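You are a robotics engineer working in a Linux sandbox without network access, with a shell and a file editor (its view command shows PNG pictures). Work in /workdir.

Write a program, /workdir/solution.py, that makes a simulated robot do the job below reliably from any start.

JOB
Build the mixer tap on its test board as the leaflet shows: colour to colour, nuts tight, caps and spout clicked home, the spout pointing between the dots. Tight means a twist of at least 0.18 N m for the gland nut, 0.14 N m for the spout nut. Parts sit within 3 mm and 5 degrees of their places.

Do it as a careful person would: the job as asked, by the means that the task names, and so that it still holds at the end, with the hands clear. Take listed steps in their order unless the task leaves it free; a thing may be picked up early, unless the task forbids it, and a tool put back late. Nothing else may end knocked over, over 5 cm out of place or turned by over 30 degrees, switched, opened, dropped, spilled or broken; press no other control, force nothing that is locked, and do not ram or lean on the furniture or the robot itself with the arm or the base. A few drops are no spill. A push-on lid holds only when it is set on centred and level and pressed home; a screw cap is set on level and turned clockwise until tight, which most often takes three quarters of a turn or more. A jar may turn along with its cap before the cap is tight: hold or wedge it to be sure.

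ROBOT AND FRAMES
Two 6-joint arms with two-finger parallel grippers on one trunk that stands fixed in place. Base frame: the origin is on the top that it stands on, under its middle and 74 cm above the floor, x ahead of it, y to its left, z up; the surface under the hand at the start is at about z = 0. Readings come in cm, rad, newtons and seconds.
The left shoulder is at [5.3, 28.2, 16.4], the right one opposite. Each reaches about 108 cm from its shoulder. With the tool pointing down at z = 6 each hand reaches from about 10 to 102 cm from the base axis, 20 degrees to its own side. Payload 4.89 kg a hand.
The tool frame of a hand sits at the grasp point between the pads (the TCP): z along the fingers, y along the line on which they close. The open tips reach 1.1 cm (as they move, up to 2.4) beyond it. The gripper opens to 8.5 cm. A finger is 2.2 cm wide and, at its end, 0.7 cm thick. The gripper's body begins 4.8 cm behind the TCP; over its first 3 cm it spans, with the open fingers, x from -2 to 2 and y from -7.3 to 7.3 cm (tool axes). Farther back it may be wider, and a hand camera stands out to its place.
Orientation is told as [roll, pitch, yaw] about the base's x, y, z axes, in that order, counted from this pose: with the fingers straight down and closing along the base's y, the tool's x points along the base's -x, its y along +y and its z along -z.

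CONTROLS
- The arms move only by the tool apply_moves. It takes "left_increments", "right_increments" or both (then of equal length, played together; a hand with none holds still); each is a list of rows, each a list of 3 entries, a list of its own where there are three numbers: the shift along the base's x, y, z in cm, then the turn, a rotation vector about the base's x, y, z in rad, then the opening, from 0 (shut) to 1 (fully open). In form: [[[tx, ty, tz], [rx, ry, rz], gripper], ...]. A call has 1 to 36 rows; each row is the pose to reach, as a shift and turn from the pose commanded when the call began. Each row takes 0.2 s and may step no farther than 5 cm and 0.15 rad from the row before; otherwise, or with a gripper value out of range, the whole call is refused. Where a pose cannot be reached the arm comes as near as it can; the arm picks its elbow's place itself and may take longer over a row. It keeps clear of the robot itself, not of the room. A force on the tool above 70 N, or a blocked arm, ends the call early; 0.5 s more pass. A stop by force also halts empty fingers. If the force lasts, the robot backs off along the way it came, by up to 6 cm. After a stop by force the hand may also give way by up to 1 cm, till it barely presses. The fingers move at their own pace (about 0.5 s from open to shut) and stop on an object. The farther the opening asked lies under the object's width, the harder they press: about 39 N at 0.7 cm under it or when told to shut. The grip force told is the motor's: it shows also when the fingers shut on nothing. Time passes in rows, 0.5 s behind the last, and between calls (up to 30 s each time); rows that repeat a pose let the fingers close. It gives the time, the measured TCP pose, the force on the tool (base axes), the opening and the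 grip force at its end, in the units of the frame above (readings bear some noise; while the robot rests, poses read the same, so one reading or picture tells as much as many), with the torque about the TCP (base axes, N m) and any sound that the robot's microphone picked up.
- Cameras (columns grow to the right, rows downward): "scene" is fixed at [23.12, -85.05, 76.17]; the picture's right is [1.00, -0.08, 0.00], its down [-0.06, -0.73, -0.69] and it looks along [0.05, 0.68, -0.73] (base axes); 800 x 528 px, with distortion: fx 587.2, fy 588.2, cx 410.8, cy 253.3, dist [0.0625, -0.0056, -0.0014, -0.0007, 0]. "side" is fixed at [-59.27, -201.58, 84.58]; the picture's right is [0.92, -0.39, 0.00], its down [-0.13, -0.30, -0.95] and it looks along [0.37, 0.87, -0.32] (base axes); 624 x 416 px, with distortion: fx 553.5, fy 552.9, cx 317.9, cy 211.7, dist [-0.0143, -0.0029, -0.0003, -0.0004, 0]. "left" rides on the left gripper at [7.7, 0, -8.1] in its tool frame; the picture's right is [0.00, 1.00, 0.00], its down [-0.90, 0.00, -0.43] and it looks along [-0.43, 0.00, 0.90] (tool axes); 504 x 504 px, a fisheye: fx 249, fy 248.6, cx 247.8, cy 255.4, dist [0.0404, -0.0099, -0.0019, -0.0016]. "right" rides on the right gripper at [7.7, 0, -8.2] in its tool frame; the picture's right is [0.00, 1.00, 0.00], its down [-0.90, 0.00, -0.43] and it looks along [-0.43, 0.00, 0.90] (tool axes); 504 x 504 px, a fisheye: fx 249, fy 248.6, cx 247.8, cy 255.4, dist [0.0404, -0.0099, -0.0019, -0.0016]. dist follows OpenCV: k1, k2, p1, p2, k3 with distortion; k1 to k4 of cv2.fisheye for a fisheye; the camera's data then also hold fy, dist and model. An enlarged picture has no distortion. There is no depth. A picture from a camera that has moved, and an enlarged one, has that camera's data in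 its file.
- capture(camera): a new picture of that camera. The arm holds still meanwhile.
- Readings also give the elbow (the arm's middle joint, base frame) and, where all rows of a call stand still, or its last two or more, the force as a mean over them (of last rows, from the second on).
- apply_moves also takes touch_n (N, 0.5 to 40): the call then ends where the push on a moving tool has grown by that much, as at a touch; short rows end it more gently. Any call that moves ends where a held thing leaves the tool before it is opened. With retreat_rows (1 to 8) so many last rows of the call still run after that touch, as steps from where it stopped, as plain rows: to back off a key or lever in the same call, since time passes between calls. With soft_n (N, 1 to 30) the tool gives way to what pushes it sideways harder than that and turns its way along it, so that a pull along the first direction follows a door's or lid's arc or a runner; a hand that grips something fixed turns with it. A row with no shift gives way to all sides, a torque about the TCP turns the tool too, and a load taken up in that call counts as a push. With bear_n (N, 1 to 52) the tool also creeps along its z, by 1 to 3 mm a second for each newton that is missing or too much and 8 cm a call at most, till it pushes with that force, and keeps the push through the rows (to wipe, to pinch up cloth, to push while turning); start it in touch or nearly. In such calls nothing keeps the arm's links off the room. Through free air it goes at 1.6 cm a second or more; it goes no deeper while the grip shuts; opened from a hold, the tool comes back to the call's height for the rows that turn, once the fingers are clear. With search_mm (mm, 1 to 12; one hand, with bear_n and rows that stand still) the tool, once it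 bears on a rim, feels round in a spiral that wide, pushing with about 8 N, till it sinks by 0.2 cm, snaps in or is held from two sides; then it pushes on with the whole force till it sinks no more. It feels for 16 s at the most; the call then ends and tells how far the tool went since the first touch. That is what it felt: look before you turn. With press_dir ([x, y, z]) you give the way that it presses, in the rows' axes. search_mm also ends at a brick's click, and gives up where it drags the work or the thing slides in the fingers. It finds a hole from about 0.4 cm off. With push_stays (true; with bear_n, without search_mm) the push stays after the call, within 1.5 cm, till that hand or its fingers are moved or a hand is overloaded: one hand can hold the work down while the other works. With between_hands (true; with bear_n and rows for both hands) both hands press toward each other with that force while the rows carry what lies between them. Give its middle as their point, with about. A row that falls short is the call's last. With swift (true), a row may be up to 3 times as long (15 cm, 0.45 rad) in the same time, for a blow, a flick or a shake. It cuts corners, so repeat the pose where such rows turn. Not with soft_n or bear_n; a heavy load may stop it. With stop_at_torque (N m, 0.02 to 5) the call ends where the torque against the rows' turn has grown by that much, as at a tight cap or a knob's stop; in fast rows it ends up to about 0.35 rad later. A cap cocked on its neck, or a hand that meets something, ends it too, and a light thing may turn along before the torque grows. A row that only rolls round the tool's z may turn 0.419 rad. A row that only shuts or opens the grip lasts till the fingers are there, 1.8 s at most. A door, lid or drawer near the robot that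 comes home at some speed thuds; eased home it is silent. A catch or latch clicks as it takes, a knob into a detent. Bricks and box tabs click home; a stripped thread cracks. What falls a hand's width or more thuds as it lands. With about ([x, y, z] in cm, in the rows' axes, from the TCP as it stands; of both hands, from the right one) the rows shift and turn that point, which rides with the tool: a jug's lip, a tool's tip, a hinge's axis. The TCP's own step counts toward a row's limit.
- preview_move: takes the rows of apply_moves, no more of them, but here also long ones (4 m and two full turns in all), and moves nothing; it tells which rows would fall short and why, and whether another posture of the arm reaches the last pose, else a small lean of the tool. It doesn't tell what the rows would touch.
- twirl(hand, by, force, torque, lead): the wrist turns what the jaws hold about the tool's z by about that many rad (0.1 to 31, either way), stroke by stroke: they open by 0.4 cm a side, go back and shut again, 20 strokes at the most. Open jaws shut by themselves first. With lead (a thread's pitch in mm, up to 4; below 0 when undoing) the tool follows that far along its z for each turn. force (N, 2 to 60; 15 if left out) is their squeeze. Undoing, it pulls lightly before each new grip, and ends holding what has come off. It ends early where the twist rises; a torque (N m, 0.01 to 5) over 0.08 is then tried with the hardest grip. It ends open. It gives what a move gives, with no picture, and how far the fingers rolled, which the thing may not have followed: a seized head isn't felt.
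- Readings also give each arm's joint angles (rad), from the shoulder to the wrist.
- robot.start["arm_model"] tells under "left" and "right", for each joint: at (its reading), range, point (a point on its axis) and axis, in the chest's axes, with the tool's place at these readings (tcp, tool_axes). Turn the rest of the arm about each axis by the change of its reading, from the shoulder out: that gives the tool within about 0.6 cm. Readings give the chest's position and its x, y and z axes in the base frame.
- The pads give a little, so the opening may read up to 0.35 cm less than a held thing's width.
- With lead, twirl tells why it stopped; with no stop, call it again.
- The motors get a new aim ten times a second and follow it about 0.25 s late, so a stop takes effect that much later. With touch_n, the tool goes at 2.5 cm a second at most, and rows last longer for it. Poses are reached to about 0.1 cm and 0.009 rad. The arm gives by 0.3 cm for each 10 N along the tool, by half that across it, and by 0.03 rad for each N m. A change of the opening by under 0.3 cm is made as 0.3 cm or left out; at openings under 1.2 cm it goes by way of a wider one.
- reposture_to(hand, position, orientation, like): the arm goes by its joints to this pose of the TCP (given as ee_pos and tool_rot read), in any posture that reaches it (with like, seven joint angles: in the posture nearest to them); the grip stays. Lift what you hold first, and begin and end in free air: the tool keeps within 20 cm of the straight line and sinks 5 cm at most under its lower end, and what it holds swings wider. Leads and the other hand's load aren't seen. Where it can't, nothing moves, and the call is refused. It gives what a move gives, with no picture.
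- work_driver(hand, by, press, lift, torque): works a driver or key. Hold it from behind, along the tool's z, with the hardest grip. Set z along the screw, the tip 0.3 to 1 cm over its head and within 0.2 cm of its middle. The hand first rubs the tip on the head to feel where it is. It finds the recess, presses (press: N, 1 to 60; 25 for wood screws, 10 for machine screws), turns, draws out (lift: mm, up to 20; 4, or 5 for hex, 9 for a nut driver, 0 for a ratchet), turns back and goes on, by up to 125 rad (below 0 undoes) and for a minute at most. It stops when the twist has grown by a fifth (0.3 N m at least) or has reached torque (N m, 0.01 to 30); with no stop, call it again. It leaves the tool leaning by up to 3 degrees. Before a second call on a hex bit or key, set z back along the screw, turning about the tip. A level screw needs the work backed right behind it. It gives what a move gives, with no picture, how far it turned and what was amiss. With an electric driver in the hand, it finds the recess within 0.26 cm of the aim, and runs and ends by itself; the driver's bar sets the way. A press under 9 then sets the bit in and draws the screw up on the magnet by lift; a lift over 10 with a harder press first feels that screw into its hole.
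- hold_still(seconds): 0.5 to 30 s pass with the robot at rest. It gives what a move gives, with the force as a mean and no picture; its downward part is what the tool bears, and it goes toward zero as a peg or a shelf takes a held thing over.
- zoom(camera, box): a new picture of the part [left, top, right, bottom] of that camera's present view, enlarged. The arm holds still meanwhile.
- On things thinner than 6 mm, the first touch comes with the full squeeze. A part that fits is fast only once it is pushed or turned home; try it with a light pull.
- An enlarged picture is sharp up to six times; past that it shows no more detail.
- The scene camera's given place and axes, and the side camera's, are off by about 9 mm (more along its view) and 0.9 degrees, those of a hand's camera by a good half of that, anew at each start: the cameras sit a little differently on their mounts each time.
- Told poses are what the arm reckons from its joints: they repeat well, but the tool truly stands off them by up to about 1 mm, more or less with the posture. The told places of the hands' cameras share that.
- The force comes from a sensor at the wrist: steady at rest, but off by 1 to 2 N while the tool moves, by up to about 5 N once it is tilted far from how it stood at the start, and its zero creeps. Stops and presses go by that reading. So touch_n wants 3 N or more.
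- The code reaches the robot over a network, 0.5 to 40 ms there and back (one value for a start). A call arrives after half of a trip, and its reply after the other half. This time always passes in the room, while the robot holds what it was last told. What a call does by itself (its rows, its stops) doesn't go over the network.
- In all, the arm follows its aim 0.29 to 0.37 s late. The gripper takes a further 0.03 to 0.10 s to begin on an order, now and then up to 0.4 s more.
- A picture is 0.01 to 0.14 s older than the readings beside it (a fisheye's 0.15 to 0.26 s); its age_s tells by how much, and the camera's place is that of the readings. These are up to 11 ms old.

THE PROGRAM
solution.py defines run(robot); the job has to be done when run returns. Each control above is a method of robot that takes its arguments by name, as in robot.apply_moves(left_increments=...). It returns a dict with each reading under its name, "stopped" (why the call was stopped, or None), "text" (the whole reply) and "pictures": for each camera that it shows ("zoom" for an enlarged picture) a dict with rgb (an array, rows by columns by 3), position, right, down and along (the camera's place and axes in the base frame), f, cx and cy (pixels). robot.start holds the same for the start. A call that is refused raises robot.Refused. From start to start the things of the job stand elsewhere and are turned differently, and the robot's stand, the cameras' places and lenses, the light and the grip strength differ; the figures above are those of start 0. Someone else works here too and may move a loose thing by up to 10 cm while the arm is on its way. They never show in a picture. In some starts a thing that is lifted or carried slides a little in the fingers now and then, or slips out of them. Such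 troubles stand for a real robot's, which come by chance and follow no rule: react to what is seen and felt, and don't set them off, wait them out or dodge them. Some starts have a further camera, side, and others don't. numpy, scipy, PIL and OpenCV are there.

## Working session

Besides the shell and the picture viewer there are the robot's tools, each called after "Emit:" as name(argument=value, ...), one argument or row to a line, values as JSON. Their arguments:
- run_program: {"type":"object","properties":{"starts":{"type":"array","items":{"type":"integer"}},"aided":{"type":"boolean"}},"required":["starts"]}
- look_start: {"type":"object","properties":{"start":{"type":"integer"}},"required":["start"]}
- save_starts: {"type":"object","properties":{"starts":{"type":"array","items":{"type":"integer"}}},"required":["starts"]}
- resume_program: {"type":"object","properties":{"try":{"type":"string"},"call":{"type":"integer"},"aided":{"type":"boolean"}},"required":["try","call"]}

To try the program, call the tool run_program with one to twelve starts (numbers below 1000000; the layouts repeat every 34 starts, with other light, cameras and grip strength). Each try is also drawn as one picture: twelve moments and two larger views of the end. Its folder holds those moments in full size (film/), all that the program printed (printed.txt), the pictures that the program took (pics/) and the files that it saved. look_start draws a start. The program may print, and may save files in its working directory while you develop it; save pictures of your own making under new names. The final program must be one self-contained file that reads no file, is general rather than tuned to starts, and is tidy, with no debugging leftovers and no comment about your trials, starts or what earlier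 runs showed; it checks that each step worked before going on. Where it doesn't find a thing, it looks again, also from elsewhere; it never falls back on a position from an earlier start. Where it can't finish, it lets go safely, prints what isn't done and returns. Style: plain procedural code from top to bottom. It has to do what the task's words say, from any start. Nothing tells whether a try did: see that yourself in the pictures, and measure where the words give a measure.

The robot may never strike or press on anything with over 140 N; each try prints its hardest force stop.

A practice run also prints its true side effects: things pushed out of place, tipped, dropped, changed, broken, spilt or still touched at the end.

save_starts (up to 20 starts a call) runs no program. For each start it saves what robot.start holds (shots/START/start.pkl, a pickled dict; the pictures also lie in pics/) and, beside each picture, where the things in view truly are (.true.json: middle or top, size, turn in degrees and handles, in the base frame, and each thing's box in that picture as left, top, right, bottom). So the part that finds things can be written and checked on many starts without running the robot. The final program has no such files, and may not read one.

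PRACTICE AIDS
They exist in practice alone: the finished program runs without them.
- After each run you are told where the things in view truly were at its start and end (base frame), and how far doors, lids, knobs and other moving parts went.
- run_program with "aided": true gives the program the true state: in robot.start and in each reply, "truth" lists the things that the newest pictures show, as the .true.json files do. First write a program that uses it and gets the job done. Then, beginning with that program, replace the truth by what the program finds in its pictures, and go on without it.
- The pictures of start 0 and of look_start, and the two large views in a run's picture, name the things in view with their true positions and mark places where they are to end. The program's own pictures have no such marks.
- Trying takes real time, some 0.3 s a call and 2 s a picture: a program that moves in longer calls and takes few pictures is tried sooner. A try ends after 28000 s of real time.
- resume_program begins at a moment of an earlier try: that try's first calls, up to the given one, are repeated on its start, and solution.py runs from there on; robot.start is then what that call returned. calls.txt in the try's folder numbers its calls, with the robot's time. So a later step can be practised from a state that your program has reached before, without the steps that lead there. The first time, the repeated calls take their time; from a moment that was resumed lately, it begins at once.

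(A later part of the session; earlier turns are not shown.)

View /workdir/pics/lay0.jpg

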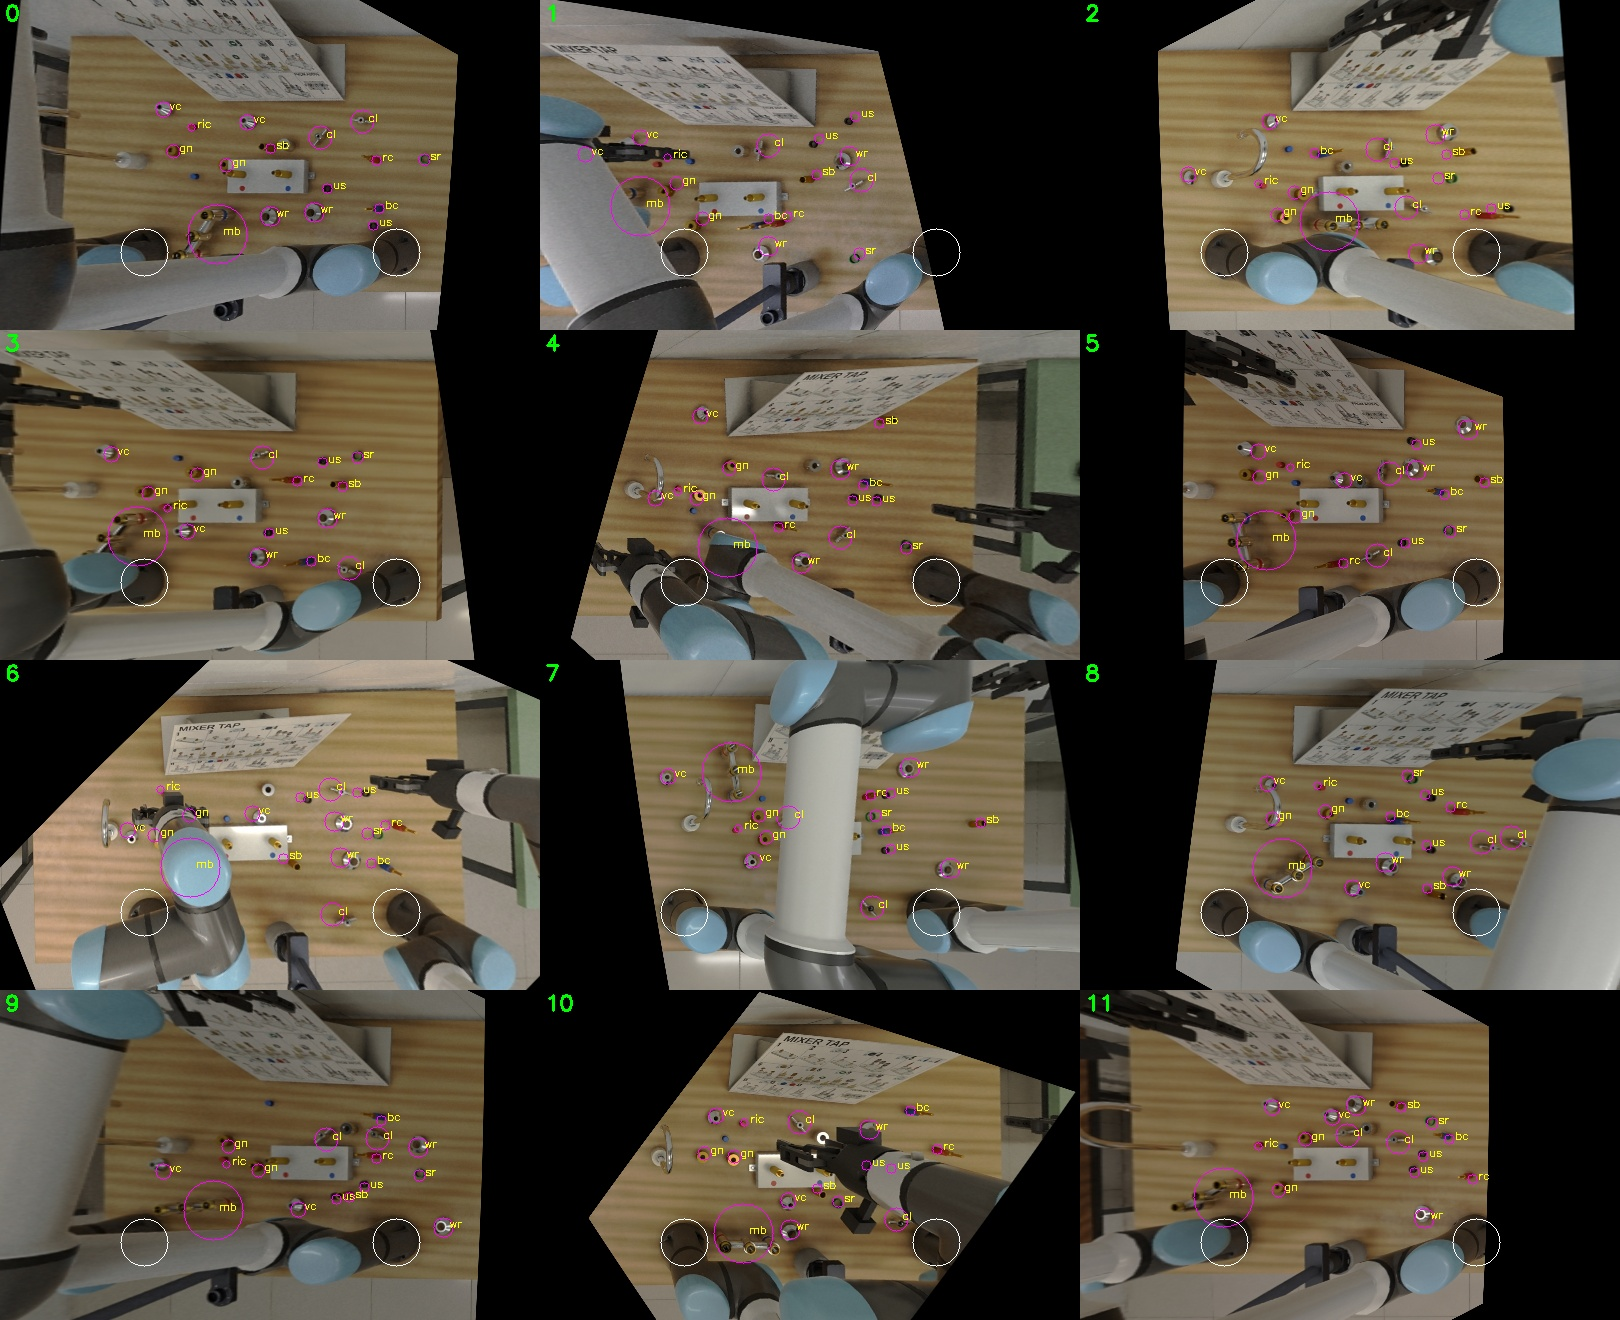

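View /workdir/pics/lay2.jpg

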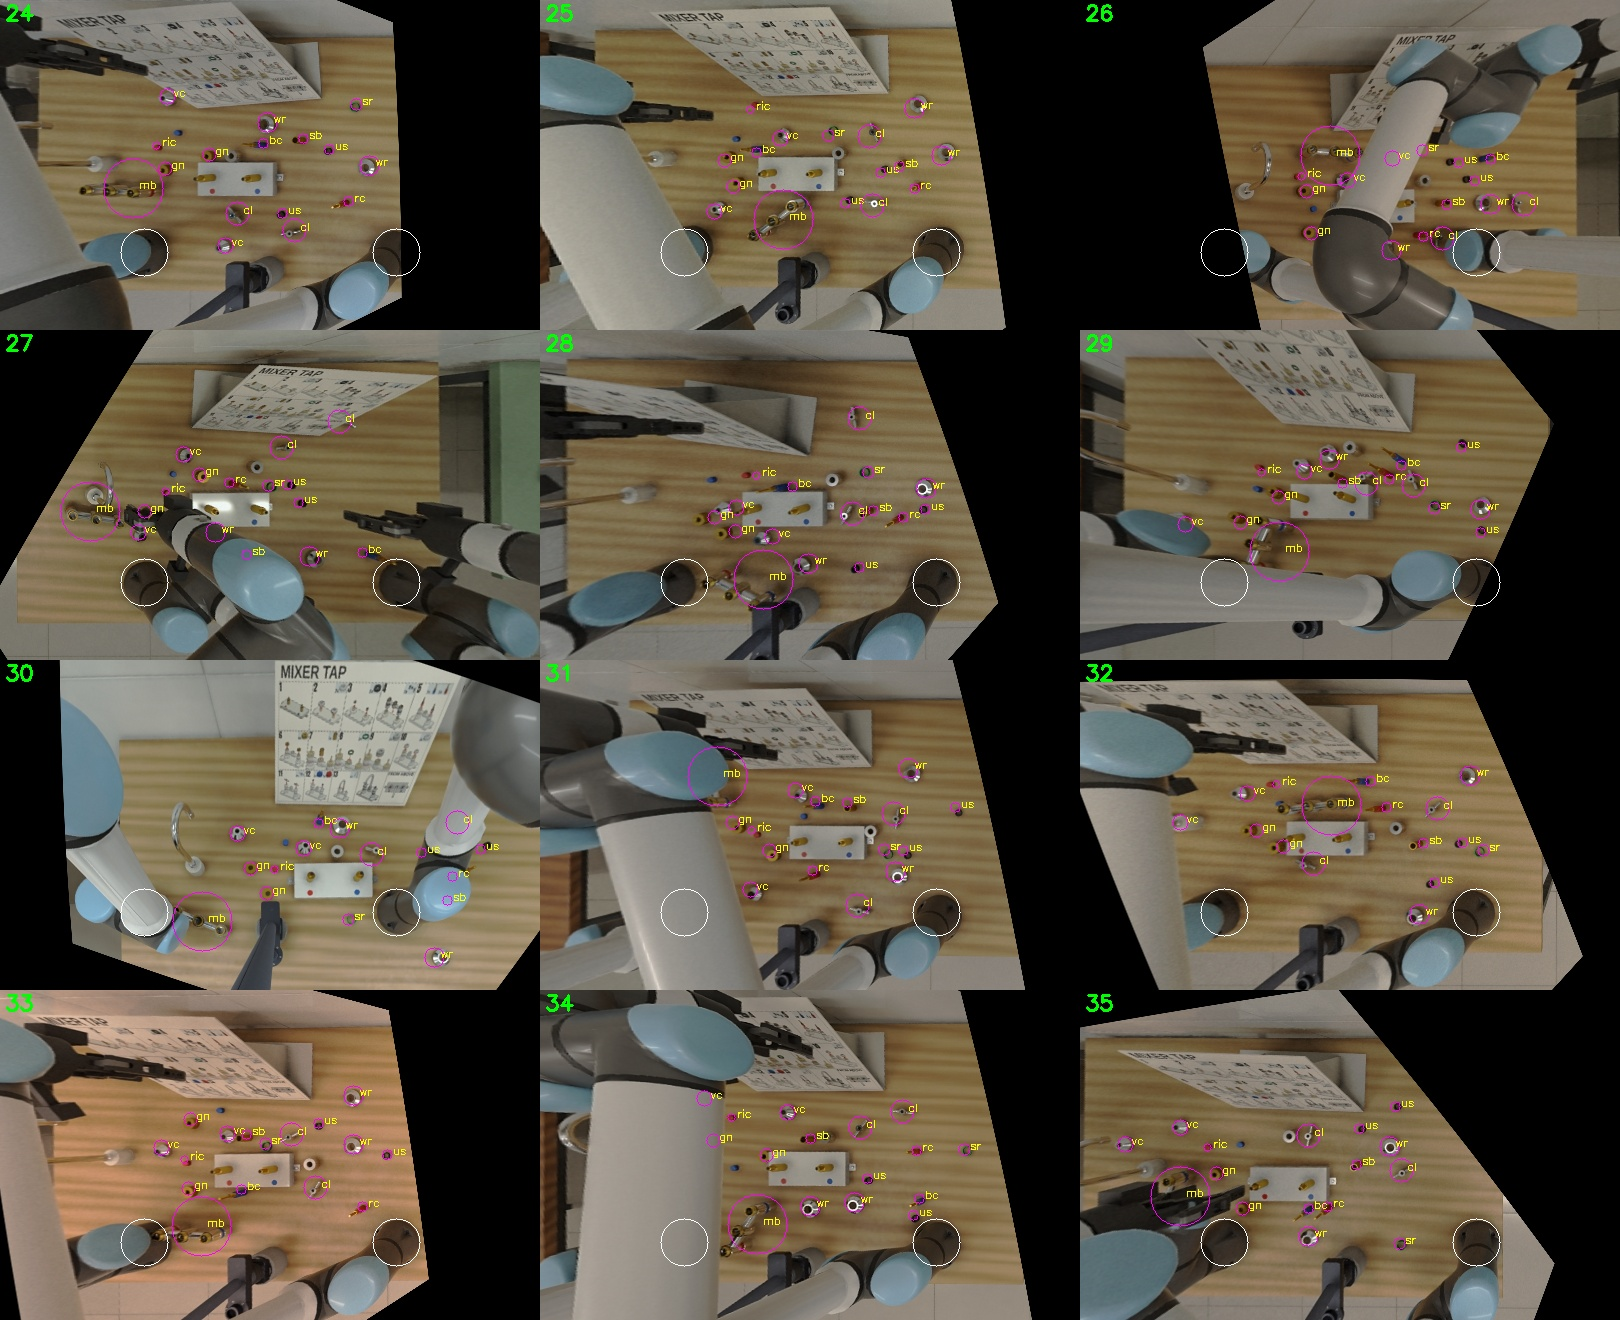

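```bash
cd /workdir && cat shots/30/pics/000_scene.json
```

```text
{"position": [-10.12, -1.81, 82.69], "right": [-0.2952, -0.9554, 0.0], "down": [-0.8865, 0.2739, -0.3729], "along": [0.3563, -0.1101, -0.9279], "f": 412.6, "cx": 410.8, "cy": 253.3, "fy": 413.3, "dist": [0.0625, -0.0056, -0.0014, -0.0007, 0], "model": "radial", "age_s": 0.13}
```

View /workdir/shots/30/pics/000_scene.png

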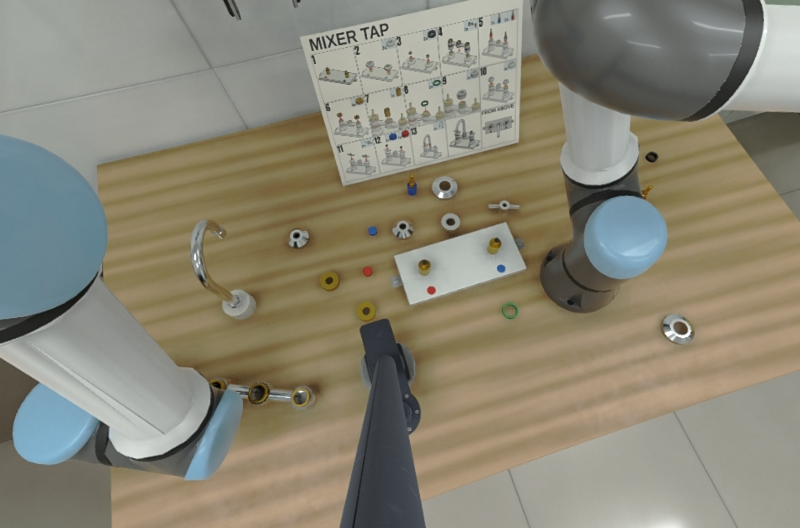

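```bash
cd /workdir && cat > solution.py <<'E'
import time, pickle, os, sys
def run(robot):
    print([a for a in dir(robot)])
    print(sys.version, os.cpu_count())
    for k,v in robot.start.items():
        if k=='truth': print(v)
    for box in ([295,0,530,190],[305,40,405,110],[390,15,520,85],[320,85,420,145],[400,60,520,125],[330,125,425,190],[415,100,525,170]):
        t=time.time()
        r=robot.zoom(camera='scene',box=box)
        print(time.time()-t, r['text'], r.keys())
        for c,p in r['pictures'].items(): print(c,{a:(b if a!='rgb' else b.shape) for a,b in p.items()})
    r=robot.zoom(camera='left',box=[200,100,300,200])
    print(r['text'], r.keys())
    for c,p in r['pictures'].items(): print(c,{a:(b if a!='rgb' else b.shape) for a,b in p.items()})
    t=time.time()
    r=robot.apply_moves(left_increments=[[[0,0,3],[0,0,0],1]])
    print(time.time()-t,r['text'], r.keys(), r['pictures'].keys())
    t=time.time()
    r=robot.preview_move(left_increments=[[[0,0,3],[0,0,0],1],[[-40,30,-20],[0,0,0],1]])
    print(time.time()-t,r)
    t=time.time()
    r=robot.capture(camera='left')
    print(time.time()-t,r['text'], r.keys(), r['pictures'].keys())
E
```

```text
(no output)
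```

Emit:
run_program(
  starts=[30],
  aided=true,
)

```text
start 30: the program ran to its end; ended at 1 s after 11 calls; force stops 0; side effects: none; picture: runs/003_start30/film.png
truly, at the start (base frame, cm): mixer body middle [2.8, 22.4, 3.1], turned -114.0 degrees; wall rose middle [34.0, -23.2, 0.8], turned 130.0 degrees; union seal middle [25.8, -50.4, 0.4], turned 106.0 degrees; red cartridge middle [17.7, -60.9, 3.5], turned -28.0 degrees; valve cover middle [27.2, -11.2, 1.0], turned -9.0 degrees; cross lever middle [25.3, -33.8, 0.9], turned 69.0 degrees; wall rose middle [-9.2, -54.9, 0.8], turned -66.0 degrees; union seal middle [26.8, -70.0, 0.4], turned 137.0 degrees; blue cartridge middle [35.6, -16.0, 3.5], turned -16.0 degrees; valve cover middle [32.1, 10.7, 1.0], turned 177.0 degrees; cross lever middle [36.0, -62.5, 0.9], turned -116.0 degrees; spout bush middle [10.0, -59.2, 1.6], turned -173.0 degrees; spout ring middle [3.6, -26.2, 0.4], turned -14.0 degrees; gland nut middle [12.1, 1.1, 0.7], turned -119.0 degrees; red index cap middle [20.3, -1.4, 0.6], turned -85.0 degrees; gland nut middle [20.5, 6.6, 0.7], turned -107.0 degrees
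truly, at the end (base frame, cm): mixer body middle [2.8, 22.4, 3.1], turned -114.0 degrees; wall rose middle [34.0, -23.2, 0.8], turned 130.0 degrees; union seal middle [25.8, -50.4, 0.4], turned 106.0 degrees; red cartridge middle [17.7, -60.9, 3.5], turned -28.0 degrees; valve cover middle [27.2, -11.2, 1.0], turned -9.0 degrees; cross lever middle [25.3, -33.8, 0.9], turned 69.0 degrees; wall rose middle [-9.2, -54.9, 0.8], turned -66.0 degrees; union seal middle [26.8, -70.0, 0.4], turned 137.0 degrees; blue cartridge middle [35.6, -16.0, 3.5], turned -16.0 degrees; valve cover middle [32.1, 10.7, 1.0], turned 177.0 degrees; cross lever middle [36.0, -62.5, 0.9], turned -116.0 degrees; spout bush middle [10.0, -59.2, 1.6], turned -173.0 degrees; spout ring middle [3.6, -26.2, 0.4], turned -14.0 degrees; gland nut middle [12.1, 1.1, 0.7], turned -119.0 degrees; red index cap middle [20.3, -1.4, 0.6], turned -85.0 degrees; gland nut middle [20.5, 6.6, 0.7], turned -107.0 degrees
2, 0.192, 0.0] rad about the base axes)", 'left hand would fall short': "row 2 (row 2: the arm would meet the robot's body; short by 2.4 cm and 0.0 rad; no clear posture reaches the last pose from here; it does with the tool turned by [0.192, 0.192, 0.0] rad about the base axes)", 'truth': [{'name': 'mixer body', 'centre': [2.8, 22.4, 3.1], 'size': [18.8, 3.8, 6.2], 'yaw': -114.0, 'tilt': 0, 'foot_top_z': [0.0, 6.2]}, {'name': 'wall rose', 'centre': [34.0, -23.2, 0.8], 'size': [5.6, 5.6, 1.5], 'yaw': 130.0, 'tilt': 0, 'foot_top_z': [0.0, 1.5]}, {'name': 'union seal', 'centre': [25.8, -50.4, 0.4], 'size': [2.4, 2.4, 0.8], 'yaw': 106.0, 'tilt': 0, 'foot_top_z': [0.0, 0.8]}, {'name': 'red cartridge', 'centre': [17.7, -60.9, 3.5], 'size': [2.2, 2.2, 7.0], 'yaw': -28.0, 'tilt': 0, 'foot_top_z': [0.0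, 7.0]}, {'name': 'valve cover', 'centre': [27.2, -11.2, 1.0], 'size': [4.6, 4.6, 2.0], 'yaw': -9.0, 'tilt': 0, 'foot_top_z': [0.0, 2.0]}, {'name': 'cross lever', 'centre': [25.3, -33.8, 0.9], 'size': [6.8, 2.1, 1.8], 'yaw': 69.0, 'tilt': 0, 'foot_top_z': [0.0, 1.8]}, {'name': 'wall rose', 'centre': [-9.2, -54.9, 0.8], 'size': [5.6, 5.6, 1.5], 'yaw': -66.0, 'tilt': 0, 'foot_top_z': [0.0, 1.5]}, {'name': 'union seal', 'centre': [26.8, -70.0, 0.4], 'size': [2.4, 2.4, 0.8], 'yaw': 137.0, 'tilt': 0, 'foot_top_z': [0.0, 0.8]}, {'name': 'blue cartridge', 'centre': [35.6, -16.0, 3.5], 'size': [2.2, 2.2, 7.0], 'yaw': -16.0, 'tilt': 0, 'foot_top_z': [0.0, 7.0]}, {'name': 'valve cover', 'centre': [32.1, 10.7, 1.0], 'size': [4.6, 4.6, 2.0], 'yaw': 177.0, 'tilt': 0, 'foot_top_z': [0.0, 2.0]}, {'name': 'cross lever', 'centre': [36.0, -62.5, 0.9], 'size': [6.8, 2.1, 1.8], 'yaw': -116.0, 'tilt': 0, 'foot_top_z': [0.0, 1.8]}, {'name': 'spout bush', 'centre': [10.0, -59.2, 1.6], 'size': [2.4, 2.4, 3.2], 'yaw': -173.0, 'tilt': 0, 'foot_top_z': [0.0, 3.2]}, {'name': 'spout ring', 'centre': [3.6, -26.2, 0.4], 'size': [3.1, 3.1, 0.8], 'yaw': -14.0, 'tilt': 0, 'foot_top_z': [0.0, 0.8]}, {'name': 'gland nut', 'centre': [12.1, 1.1, 0.7], 'size': [3.8, 3.8, 1.4], 'yaw': -119.0, 'tilt': 0, 'foot_top_z': [0.0, 1.4]}, {'name': 'red index cap', 'centre': [20.3, -1.4, 0.6], 'size': [1.9, 1.9, 1.1], 'yaw': -85.0, 'tilt': 0, 'foot_top_z': [0.0, 1.1]}, {'name': 'gland nut', 'centre': [20.5, 6.6, 0.7], 'size': [3.8, 3.8, 1.4], 'yaw': -107.0, 'tilt': 0, 'foot_top_z': [0.0, 1.4]}], 'pictures': {}}
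0.8139963150024414 taken dict_keys(['stopped', 'text', 'taken', 'truth', 'pictures']) dict_keys(['left'])
```

```bash
cd /workdir && ls -R runs/003*; cut -c1-700 runs/003*/printed.txt; cat runs/003*/calls.txt
```

```text
runs/003_start30:
calls.txt
film
film.png
pics
printed.txt
solution.py

runs/003_start30/film:
00_0s.png
01_0s.png
02_0s.png
03_0s.png
04_0s.png
05_0s.png
06_1s.png
07_1s.png
08_1s.png
09_1s.png
10_1s.png
11_1s.png

runs/003_start30/pics:
000_left.json
000_left.png
000_right.json
000_right.png
000_scene.json
000_scene.png
000_side.json
000_side.png
001_zoom.json
001_zoom.png
002_zoom.json
002_zoom.png
003_zoom.json
003_zoom.png
004_zoom.json
004_zoom.png
005_zoom.json
005_zoom.png
006_zoom.json
006_zoom.png
007_zoom.json
007_zoom.png
008_zoom.json
008_zoom.png
011_left.json
011_left.png
['Refused', '__class__', '__copy__', '__deepcopy__', '__delattr__', '__dict__', '__dir__', '__doc__', '__eq__', '__firstlineno__', '__format__', '__ge__', '__getattr__', '__getattribute__', '__getstate__', '__gt__', '__hash__', '__init__', '__init_subclass__', '__le__', '__lt__', '__module__', '__ne__', '__new__', '__reduce__', '__reduce_ex__', '__repr__', '__setattr__', '__sizeof__', '__static_attributes__', '__str__', '__subclasshook__', '__weakref__', '_answer', '_n', 'start']
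3.13.15 (main, Aug  5 2026, 12:25:43) [GCC 15.3.0] 2
[{'name': 'mixer body', 'centre': [2.8, 22.4, 3.1], 'size': [18.8, 3.8, 6.2], 'yaw': -114.0, 'tilt': 0, 'foot_top_z': [0.0, 6.2]}, {'name': 'wall rose', 'centre': [34.0, -23.2, 0.8], 'size': [5.6, 5.6, 1.5], 'yaw': 130.0, 'tilt': 0, 'foot_top_z': [0.0, 1.5]}, {'name': 'union seal', 'centre': [25.8, -50.4, 0.4], 'size': [2.4, 2.4, 0.8], 'yaw': 106.0, 'tilt': 0, 'foot_top_z': [0.0, 0.8]}, {'name': 'red cartridge', 'centre': [17.7, -60.9, 3.5], 'size': [2.2, 2.2, 7.0], 'yaw': -28.0, 'tilt': 0, 'foot_top_z': [0.0, 7.0]}, {'name': 'valve cover', 'centre': [27.2, -11.2, 1.0], 'size': [4.6, 4.6, 2.0], 'yaw': -9.0, 'tilt': 0, 'foot_top_z': [0.0, 2.0]}, {'name': 'cross lever', 'centre': [25.3, -33.8,
0.8738479614257812 2.85 times; it has an f, cx and cy of its own dict_keys(['stopped', 'text', '2.85 times; it has an f, cx and cy of its own', 'truth', 'pictures'])
zoom {'position': array([-10.12,  -1.81,  82.69]), 'right': array([-0.2952, -0.9554,  0.    ]), 'down': array([-0.8865,  0.2739, -0.3729]), 'along': array([ 0.3563, -0.1101, -0.9279]), 'f': 1175.1, 'cx': 394.9, 'cy': 703.2, 'age_s': 0.103, 'rgb': (525, 800, 3)}
0.7957406044006348 7.71 times; it has an f, cx and cy of its own dict_keys(['stopped', 'text', '7.71 times; it has an f, cx and cy of its own', 'truth', 'pictures'])
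zoom {'position': array([-10.12,  -1.81,  82.69]), 'right': array([-0.2952, -0.9554,  0.    ]), 'down': array([-0.8865,  0.2739, -0.373 ]), 'along': array([ 0.3563, -0.1101, -0.9278]), 'f': 3183.2, 'cx': 824.4, 'cy': 1613.8, 'age_s': 0.11, 'rgb': (525, 800, 3)}
0.5569734573364258 6.24 times; it has an f, cx and cy of its own dict_keys(['stopped', 'text', '6.24 times; it has an f, cx and cy of its own', 'truth', 'pictures'])
zoom {'position': array([-10.12,  -1.81,  82.69]), 'right': array([-0.2952, -0.9554,  0.    ]), 'down': array([-0.8865,  0.2739, -0.373 ]), 'along': array([ 0.3563, -0.1101, -0.9278]), 'f': 2574.6, 'cx': 128.1, 'cy': 1504.8, 'age_s': 0.107, 'rgb': (525, 800, 3)}
0.575800895690918 8.06 times; it has an f, cx and cy of its own dict_keys(['stopped', 'text', '8.06 times; it has an f, cx and cy of its own', 'truth', 'pictures'])
zoom {'position': array([-10.12,  -1.81,  82.69]), 'right': array([-0.2952, -0.9554,  0.    ]), 'down': array([-0.8865,  0.2739, -0.3729]), 'along': array([ 0.3563, -0.1101, -0.9279]), 'f': 3326.4, 'cx': 726.1, 'cy': 1363.8, 'age_s': 0.103, 'rgb': (525, 800, 3)}
0.8081014156341553 6.73 times; it has an f, cx and cy of its own dict_keys(['stopped', 'text', '6.73 times; it has an f, cx and cy of its own', 'truth', 'pictures'])
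zoom {'position': array([-10.12,  -1.81,  82.69]), 'right': array([-0.2952, -0.9554,  0.    ]), 'down': array([-0.8865,  0.2739, -0.3729]), 'along': array([ 0.3563, -0.1101, -0.9279]), 'f': 2776.6, 'cx': 72.1, 'cy': 1328.1, 'age_s': 0.1, 'rgb': (525, 800, 3)}
0.5770168304443359 8.17 times; it has an f, cx and cy of its own dict_keys(['stopped', 'text', '8.17 times; it has an f, cx and cy of its own', 'truth', 'pictures'])
zoom {'position': array([-10.12,  -1.81,  82.69]), 'right': array([-0.2952, -0.9554,  0.    ]), 'down': array([-0.8865,  0.2739, -0.3729]), 'along': array([ 0.3563, -0.1101, -0.9279]), 'f': 3371.4, 'cx': 670.4, 'cy': 1038.7, 'age_s': 0.13, 'rgb': (525, 800, 3)}
0.5797066688537598 7.32 times; it has an f, cx and cy of its own dict_keys(['stopped', 'text', '7.32 times; it has an f, cx and cy of its own', 'truth', 'pictures'])
zoom {'position': array([-10.12,  -1.81,  82.69]), 'right': array([-0.2952, -0.9554,  0.    ]), 'down': array([-0.8865,  0.2739, -0.3729]), 'along': array([ 0.3563, -0.1101, -0.9279]), 'f': 3022.2, 'cx': -30.9, 'cy': 1119.4, 'age_s': 0.126, 'rgb': (525, 800, 3)}
4.10 times; it has an f, cx and cy of its own dict_keys(['stopped', 'text', '4.10 times; it has an f, cx and cy of its own', 'truth', 'pictures'])
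zoom {'position': array([48.33,  1.55, 42.1 ]), 'right': array([-7.0e-04,  1.0e+00, -1.6e-03]), 'down': array([0.9028, 0.0013, 0.43  ]), 'along': array([ 0.43  , -0.0011, -0.9028]), 'f': 1020.8, 'cx': 241.1, 'cy': 734.7, 'age_s': 0.198, 'rgb': (504, 504, 3)}
0.4184260368347168 time_s: 1.1
left_ee_pos: [56.11, 1.59, 36.93]
left_tool_rot: [0.0, -0.002, 0.0]
left_ft_force: [0.7, -0.3, 0.3]
left_torque: [0.05, 0.1, 0.0]
left_finger_gap: 8.5
left_grip_force: 0.0
left_joint angles: [0.469, 0.335, 0.0, 1.119, 1.456, 1.571, 0.469]
left_elbow: [18.19, 35.0, 56.5]
right_ee_pos: [9.08, -76.65, 27.2]
right_tool_rot: [-0.002, 0.0, 0.0]
right_ft_force: [0.0, 0.0, 0.1]
right_torque: [0.0, -0.01, 0.0]
right_finger_gap: 8.5
right_grip_force: 0.0
right_joint angles: [-1.878, -0.41, 0.0, 2.082, 1.674, 1.569, -1.878]
right_elbow: [11.81, -26.11, 55.39]
left joints allow a turn about the tool's z of: [3.491, -2.443]
chest position: [0.0, -0.01, 16.38]
chest axes: [[1.0, 0.0, 0.0], [0.0, 1.0, 0.0], [0.0, 0.0, 1.0]]
head pan, tilt: [-0.3, 1.189] dict_keys(['stopped', 'text', 'time_s', 'left_ee_pos', 'left_tool_rot', 'left_ft_force', 'left_torque', 'left_finger_gap', 'left_grip_force', 'left_joint angles', 'left_elbow', 'right_ee_pos', 'right_tool_rot', 'right_ft_force', 'right_torque', 'right_finger_gap', 'right_grip_force', 'right_joint angles', 'right_elbow', "left joints allow a turn about the tool's z of", 'chest position', 'chest axes', 'head pan, tilt', 'truth', 'pictures']) dict_keys([])
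0.07981109619140625 {'stopped': None, 'text': "left hand would fall short: row 2 (row 2: the arm would meet the robot's body; short by 2.4 cm and 0.0 rad; no clear posture reaches the last pose from here; it does with the tool turned by [0.192, 0.192, 0.0] rad about the base axes)", 'left hand would fall short': "row 2 (row 2: the arm would meet the robot's body; short by 2.4 cm and 0.0 rad; no clear posture reaches the last pose from here; it does with the tool turned by [0.192, 0.192, 0.0] rad about the base axes)", 'truth': [{'name': 'mixer body', 'centre': [2.8, 22.4, 3.1], 'size': [18.8, 3.8, 6.2], 'yaw': -114.0, 'tilt': 0, 'foot_top_z': [0.0, 6.2]}, {'name': 'wall rose', 'centre': [34.
0.8139963150024414 taken dict_keys(['stopped', 'text', 'taken', 'truth', 'pictures']) dict_keys(['left'])
1 0.0 s zoom
2 0.1 s zoom
3 0.1 s zoom
4 0.1 s zoom
5 0.2 s zoom
6 0.2 s zoom
7 0.2 s zoom
8 0.3 s zoom
9 1.1 s apply_moves
10 1.2 s preview_move
11 1.2 s capture
```

```bash
cd /workdir && cat > dev/mont.py <<'E'
import sys,cv2,numpy as np,os
def mont(files,out,cols,w=None):
    ims=[cv2.imread(f) if isinstance(f,str) else f for f in files]
    if w: ims=[cv2.resize(i,(w,int(i.shape[0]*w/i.shape[1])),interpolation=cv2.INTER_AREA if w<i.shape[1] else cv2.INTER_CUBIC) for i in ims]
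    H=max(i.shape[0] for i in ims);W=max(i.shape[1] for i in ims)
    rows=-(-len(ims)//cols)
    M=np.zeros((rows*H,cols*W,3),'u1')
    for k,i in enumerate(ims):
        i=i.copy()
        if isinstance(files[k],str): cv2.putText(i,os.path.basename(files[k])[:-4],(3,14),0,.45,(0,255,0),1)
        M[k//cols*H:k//cols*H+i.shape[0],k%cols*W:k%cols*W+i.shape[1]]=i
    cv2.imwrite(out,M)
if __name__=='__main__':
    mont(sys.argv[3:],'/workdir/pics/m.jpg',int(sys.argv[1]),int(sys.argv[2]) or None)
E
python dev/mont.py 2 0 runs/003*/pics/00[2-7]_zoom.png
```

```text
(no output)
```

View /workdir/pics/m.jpg

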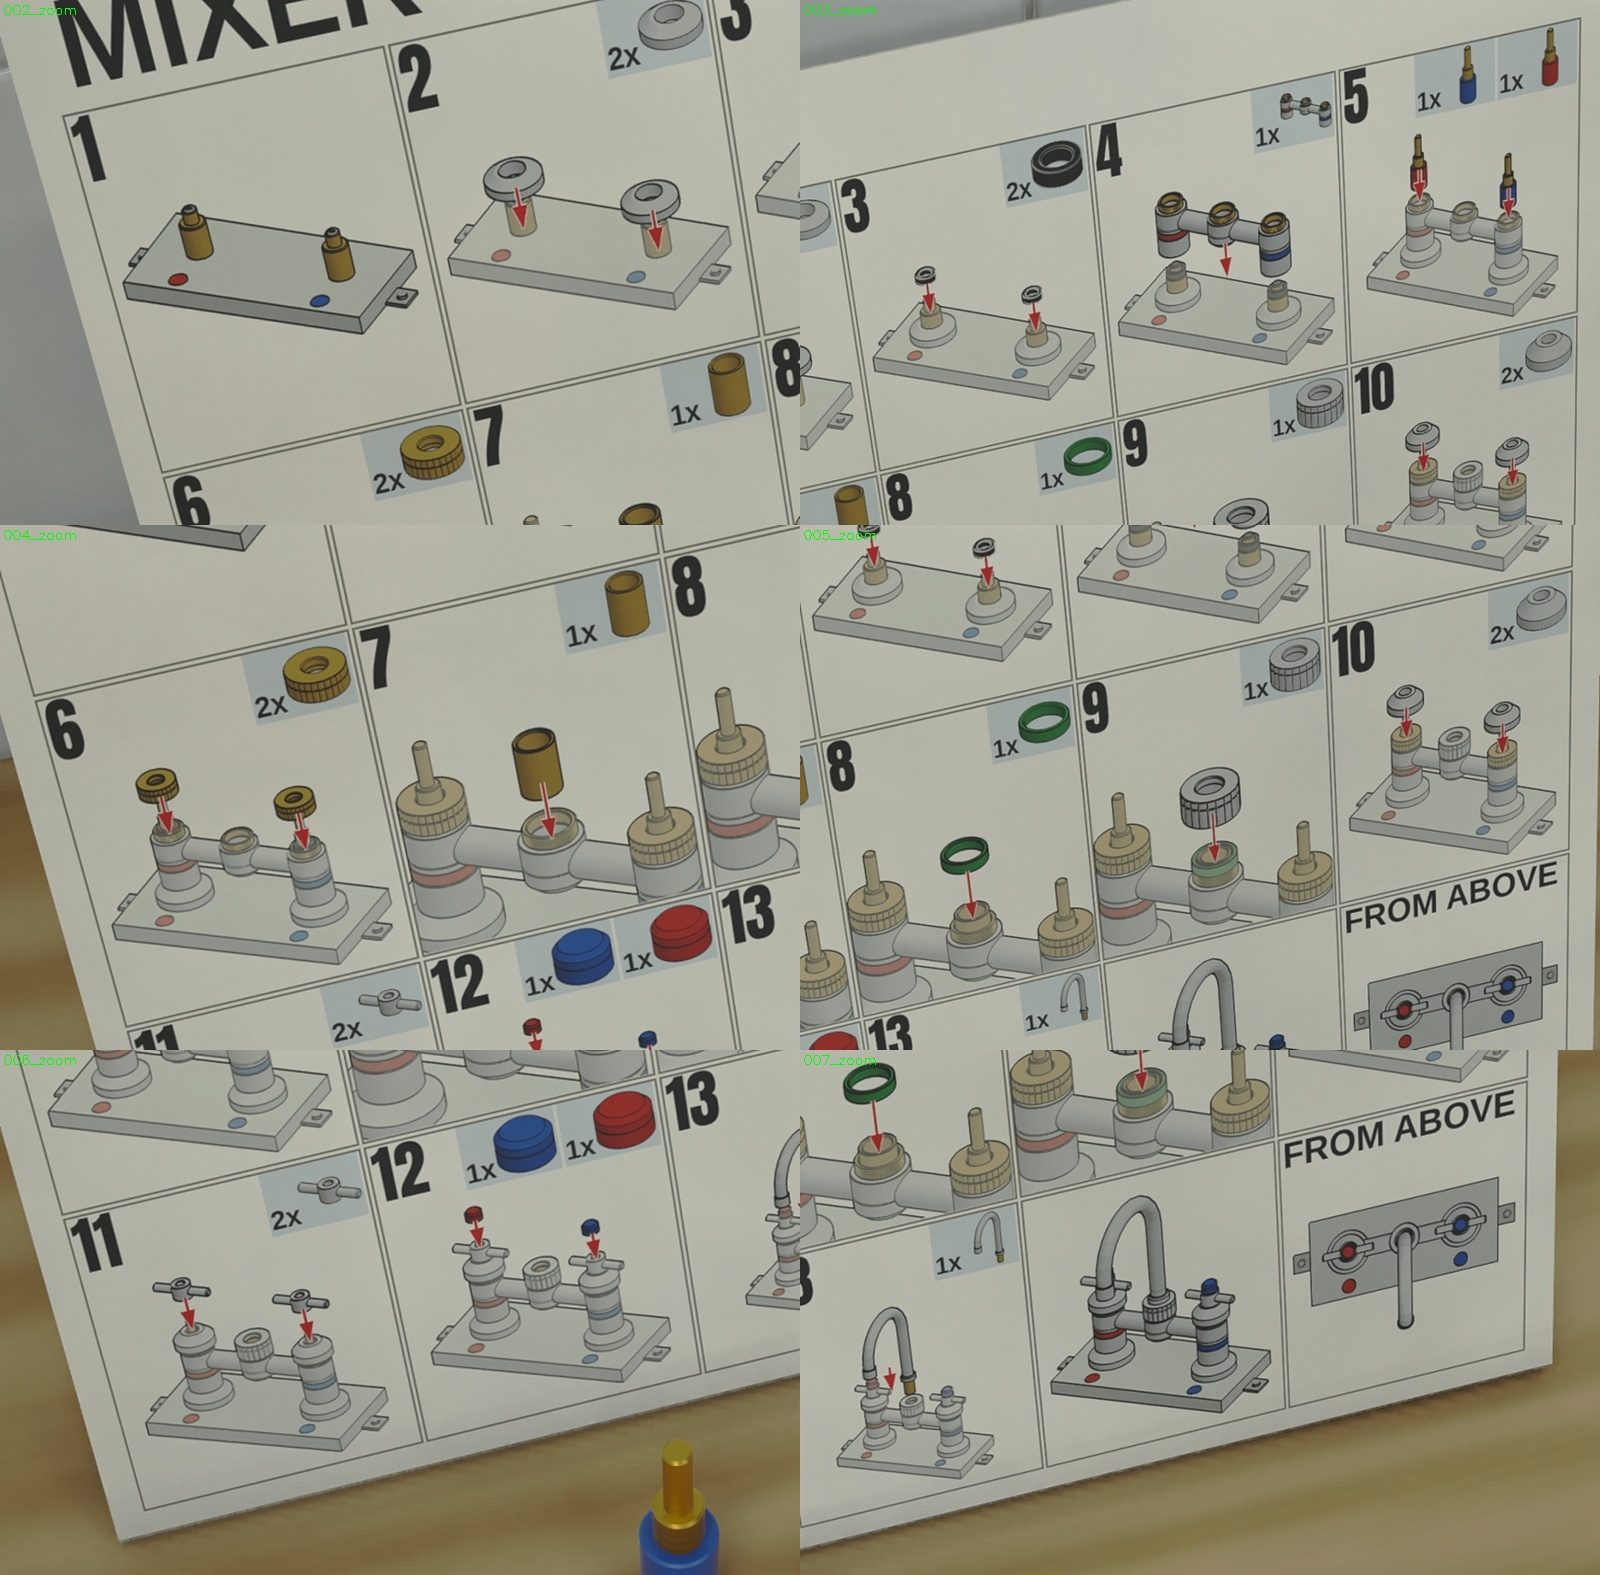

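```bash
cd /workdir && cat > dev/base0.py <<'E'
import time, pickle
import numpy as np, cv2
from scipy.spatial.transform import Rotation as Rot
DOWN=np.diag([-1.,1,-1])
S={}
LOG=[]
def call(name,**k):
    r=getattr(S['robot'],name)(**k)
    S['n']+=1
    if 'left_ee_pos' in r: S['r']=r
    if r['stopped']: print(S['n'],name,'STOPPED',r['stopped'])
    return r
def pose(h):
    return np.array(S['r'][h+'_ee_pos']),Rot.from_euler('xyz',S['r'][h+'_tool_rot'])
def rows(h,p,R,g,step=4.5):
    p0,R0=pose(h)
    d=np.array(p)-p0; w=(R*R0.inv()).as_rotvec()
    n=max(1,int(np.ceil(max(np.linalg.norm(d)/step,np.linalg.norm(w)/.14))))
    return [[(d*i/n).tolist(),(w*i/n).tolist(),g] for i in range(1,n+1)]
def go(h,p,R=None,g=1,step=4.5,**k):
    if R is None: R=pose(h)[1]
    if not isinstance(R,Rot): R=Rot.from_euler('z',R)
    r=call('apply_moves',**{h+'_increments':rows(h,p,R,g,step)},**k)
    e=pose(h)[0]-p
    print(S['n'],h,'go',np.round(p,2),'err',e.round(2),(pose(h)[1]*R.inv()).as_rotvec().round(4),{k:v for k,v in r.items() if k not in S['keys'] and 'allow' not in k and 'head' not in k})
    return r
def keep(h,p):
    LOG.append(dict(n=S['n'],hand=h,pic={k:v for k,v in p.items() if k!='rgb'},r={k:v for k,v in S['r'].items() if k not in('pictures','truth')}))
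    pickle.dump(LOG,open('log.pkl','wb'))
    return p
def cap(h): return keep(h,call('capture',camera=h)['pictures'][h])
def zoombox(h,box): return keep(h,call('zoom',camera=h,box=[int(b) for b in box])['pictures']['zoom'])
CAMR=np.array([[0,1,0],[-.9026,0,-.4305],[-.4305,0,.9026]]);CAMP=np.array([7.79,0,-8.17])
def zoomat(h,P,half):
    p,R=pose(h); M=R.as_matrix()@DOWN
    c=CAMR@(M.T@(np.array(P)-p)-CAMP)
    rr=np.hypot(c[0],c[1]); th=np.arctan2(rr,c[2]); td=th*(1+.0404*th**2-.0099*th**4)
    u=247.8+249*td*c[0]/rr; v=255.4+248.6*td*c[1]/rr
    return zoombox(h,np.clip([u-half,v-half,u+half,v+half],0,504))
def lookat(h,P,dist,yaw,lean=0,roll=0):
    R=Rot.from_euler('z',yaw)*Rot.from_euler('y',lean)*Rot.from_euler('x',roll)
    M=R.as_matrix()@DOWN
    go(h,np.array(P)-M@(CAMP+CAMR[2]*dist),R)
def begin(robot):
    S.update(robot=robot,r=robot.start,n=0,keys=set(robot.start))
E
cat dev/base0.py > solution.py; cat >> solution.py <<'E'
def run(robot):
    begin(robot)
    T=robot.start['truth']
    go('left',[45,45,40],0)
    h='right'
    go(h,[45,-15,35],0)
    cap(h)
    for b in ([0,0,504,504],[100,100,404,404],[0,100,200,300],[20,20,120,120]):
        p=zoombox(h,b); print({k:v for k,v in p.items() if k!='rgb'})
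    B=[29,0,2]
    for d,yaw,lean,roll in [(30,0,0,0),(24,0,0,0),(24,.8,0,0),(24,1.6,0,0),(24,2.4,0,0),(24,1,0.3,0),(24,-.8,0,0),(24,-1.6,0,0),(27,0,-.4,0),(24,0,.4,0),(26,0,0,.4),(26,0,0,-.4),(40,0,0,0)]:
        lookat(h,B,d,yaw,lean,roll)
        call('hold_still',seconds=.5)
        cap(h); zoomat(h,B,110)
    for t in T+[dict(name='spout nut',centre=[41,-5.5,1])]:
        c=t['centre']
        if c[1]<1 and np.hypot(c[0]-6,c[1]+42)>23:
            go(h,[*pose(h)[0][:2],16])
            go(h,[c[0],c[1],16],.8)
            go(h,[c[0],c[1],2*c[2]+4],.8)
            print(t['name']); zoomat(h,c,55)
    go(h,[*pose(h)[0][:2],16])
    go(h,[45,-35,35],0)
    h='left'
    go(h,[45,25,40],0); cap(h)
    go(h,[35,25,25],1.57); cap(h); zoomat(h,[38,46,10],120); zoomat(h,[36,46,3],42)
    go(h,[35,25,18],0)
    for t in T:
        c=t['centre']
        if c[1]>1:
            go(h,[*pose(h)[0][:2],16])
            go(h,[c[0],c[1],16],0.)
            go(h,[c[0],c[1],2*c[2]+4],0.)
            print(t['name']); zoomat(h,c,55 if t['name']!='mixer body' else 140)
    for g in(1,.6,.3,0):
        go(h,[40,20,20],0,g); call('hold_still',seconds=.5); print(S['r']['left_finger_gap']); cap(h)
E
```

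```text
(no output)
```

Emit:
run_program(
  starts=[0],
  aided=true,
)

```text
start 0: the program ran to its end; ended at 134 s after 140 calls; force stops 0; side effects: none; picture: runs/004_start0/film.png
truly, at the start (base frame, cm): mixer body middle [12.0, 17.5, 3.1], turned -33.0 degrees; wall rose middle [17.7, -0.1, 0.8], turned -94.0 degrees; union seal middle [14.7, -34.5, 0.4], turned 27.0 degrees; red cartridge middle [36.6, -35.4, 3.5], turned -131.0 degrees; valve cover middle [53.6, 35.4, 1.0], turned 21.0 degrees; cross lever middle [44.2, -16.9, 0.9], turned -37.0 degrees; wall rose middle [19.1, -14.7, 0.8], turned -113.0 degrees; union seal middle [27.1, -19.0, 0.4], turned 171.0 degrees; blue cartridge middle [20.5, -36.6, 3.5], turned 2.0 degrees; valve cover middle [49.2, 7.5, 1.0], turned -40.0 degrees; cross lever middle [49.6, -30.8, 0.9], turned 83.0 degrees; spout bush middle [40.4, -0.1, 1.6], turned -106.0 degrees; spout ring middle [37.0, -51.5, 0.4], turned 130.0 degrees; gland nut middle [34.9, 14.5, 0.7], turned -84.0 degrees; red index cap middle [47.6, 26.2, 0.6], turned 12.0 degrees; gland nut middle [39.6, 32.3, 0.7], turned 68.0 degrees
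truly, at the end (base frame, cm): mixer body middle [12.0, 17.5, 3.1], turned -33.0 degrees; wall rose middle [17.7, -0.1, 0.8], turned -94.0 degrees; union seal middle [14.7, -34.5, 0.4], turned 27.0 degrees; red cartridge middle [36.6, -35.4, 3.5], turned -131.0 degrees; valve cover middle [53.6, 35.4, 1.0], turned 21.0 degrees; cross lever middle [44.2, -16.9, 0.9], turned -37.0 degrees; wall rose middle [19.1, -14.7, 0.8], turned -113.0 degrees; union seal middle [27.1, -19.0, 0.4], turned 171.0 degrees; blue cartridge middle [20.5, -36.6, 3.5], turned 2.0 degrees; valve cover middle [49.2, 7.5, 1.0], turned -40.0 degrees; cross lever middle [49.6, -30.8, 0.9], turned 83.0 degrees; spout bush middle [40.4, -0.1, 1.6], turned -106.0 degrees; spout ring middle [37.0, -51.5, 0.4], turned 130.0 degrees; gland nut middle [34.9, 14.5, 0.7], turned -84.0 degrees; red index cap middle [47.6, 26.2, 0.6], turned 12.0 degrees; gland nut middle [39.6, 32.3, 0.7], turned 68.0 degrees
   4.8] err [ 0.05 -0.02  0.05] [-0.0014  0.0014  0.    ] {}
spout ring
92 right go [ 37.05 -51.52  16.  ] err [-0.07  0.   -0.05] [-0.0021 -0.0022 -0.001 ] {}
93 right go [41.  -5.5 16. ] err [ 0.03 -0.03 -0.01] [-0.0078  0.0006 -0.001 ] {}
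94 right go [41.  -5.5  6. ] err [0.03 0.01 0.04] [ 0.005  -0.0006  0.008 ] {}
spout nut
96 right go [41.03 -5.49 16.  ] err [ 0.01 -0.02 -0.03] [ 0.0007 -0.0007 -0.    ] {}
97 right go [ 45 -35  35] err [-0.02  0.    0.04] [ 0.009 -0.004 -0.003] {}
98 left go [45 25 40] err [-0.05 -0.06  0.1 ] [0.004 0.    0.002] {}
100 left go [35 25 25] err [ 0.06  0.08 -0.03] [ 0.002 -0.005 -0.004] {}
104 left go [35 25 18] err [-0.09  0.02 -0.06] [-0.001  0.002  0.002] {}
105 left go [34.91 25.02 16.  ] err [ 0.06 -0.02  0.02] [-0.     0.001  0.002] {}
106 left go [12.  17.5 16. ] err [-0.01  0.05  0.04] [ 0.001 -0.    -0.003] {}
107 left go [12.  17.5 10.2] err [-0.03 -0.09 -0.01] [ 0.002  0.004 -0.005] {}
mixer body
109 left go [11.97 17.41 16.  ] err [0.04 0.   0.  ] [-0.002 -0.002  0.   ] {}
110 left go [53.6 35.4 16. ] err [ 0.04  0.05 -0.07] [-0.     0.003  0.002] {}
111 left go [53.6 35.4  6. ] err [-0.06 -0.05  0.02] [ 0.    -0.005  0.002] {}
valve cover
113 left go [53.54 35.35 16.  ] err [-0.02  0.02  0.04] [ 0.002 -0.002 -0.001] {}
114 left go [49.2  7.5 16. ] err [ 0.02 -0.02 -0.01] [0.003 0.003 0.004] {}
115 left go [49.2  7.5  6. ] err [0.03 0.02 0.03] [-0.007 -0.002 -0.005] {}
valve cover
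117 left go [49.23  7.52 16.  ] err [-0.02 -0.02 -0.04] [-0.    -0.001  0.   ] {}
118 left go [34.9 14.5 16. ] err [-0.01  0.05  0.01] [-0.002  0.002  0.003] {}
119 left go [34.9 14.5  5.4] err [-0.02  0.    0.02] [0.003 0.001 0.001] {}
gland nut
121 left go [34.88 14.5  16.  ] err [ 0.02 -0.01 -0.05] [-0.001 -0.003  0.002] {}
122 left go [47.6 26.2 16. ] err [0.01 0.02 0.01] [ 0.004  0.005 -0.007] {}
123 left go [47.6 26.2  5.2] err [-0.01 -0.01  0.05] [-0.002 -0.002 -0.   ] {}
red index cap
125 left go [47.59 26.19 16.  ] err [0.03 0.01 0.01] [-0.    -0.001  0.   ] {}
126 left go [39.6 32.3 16. ] err [ 0.   -0.07 -0.08] [-0.004 -0.003 -0.   ] {}
127 left go [39.6 32.3  5.4] err [-0.03  0.04  0.05] [ 0.007  0.004 -0.   ] {}
gland nut
129 left go [40 20 20] err [-0.01  0.01  0.  ] [ 0.002  0.002 -0.   ] {}
8.52
132 left go [40 20 20] err [ 0.   -0.1  -0.03] [0.    0.002 0.   ] {}
5.11
135 left go [40 20 20] err [-0.03  0.04 -0.01] [-0.002 -0.007 -0.   ] {}
2.52
138 left go [40 20 20] err [0.01 0.01 0.08] [0.    0.002 0.   ] {}
0.0
```

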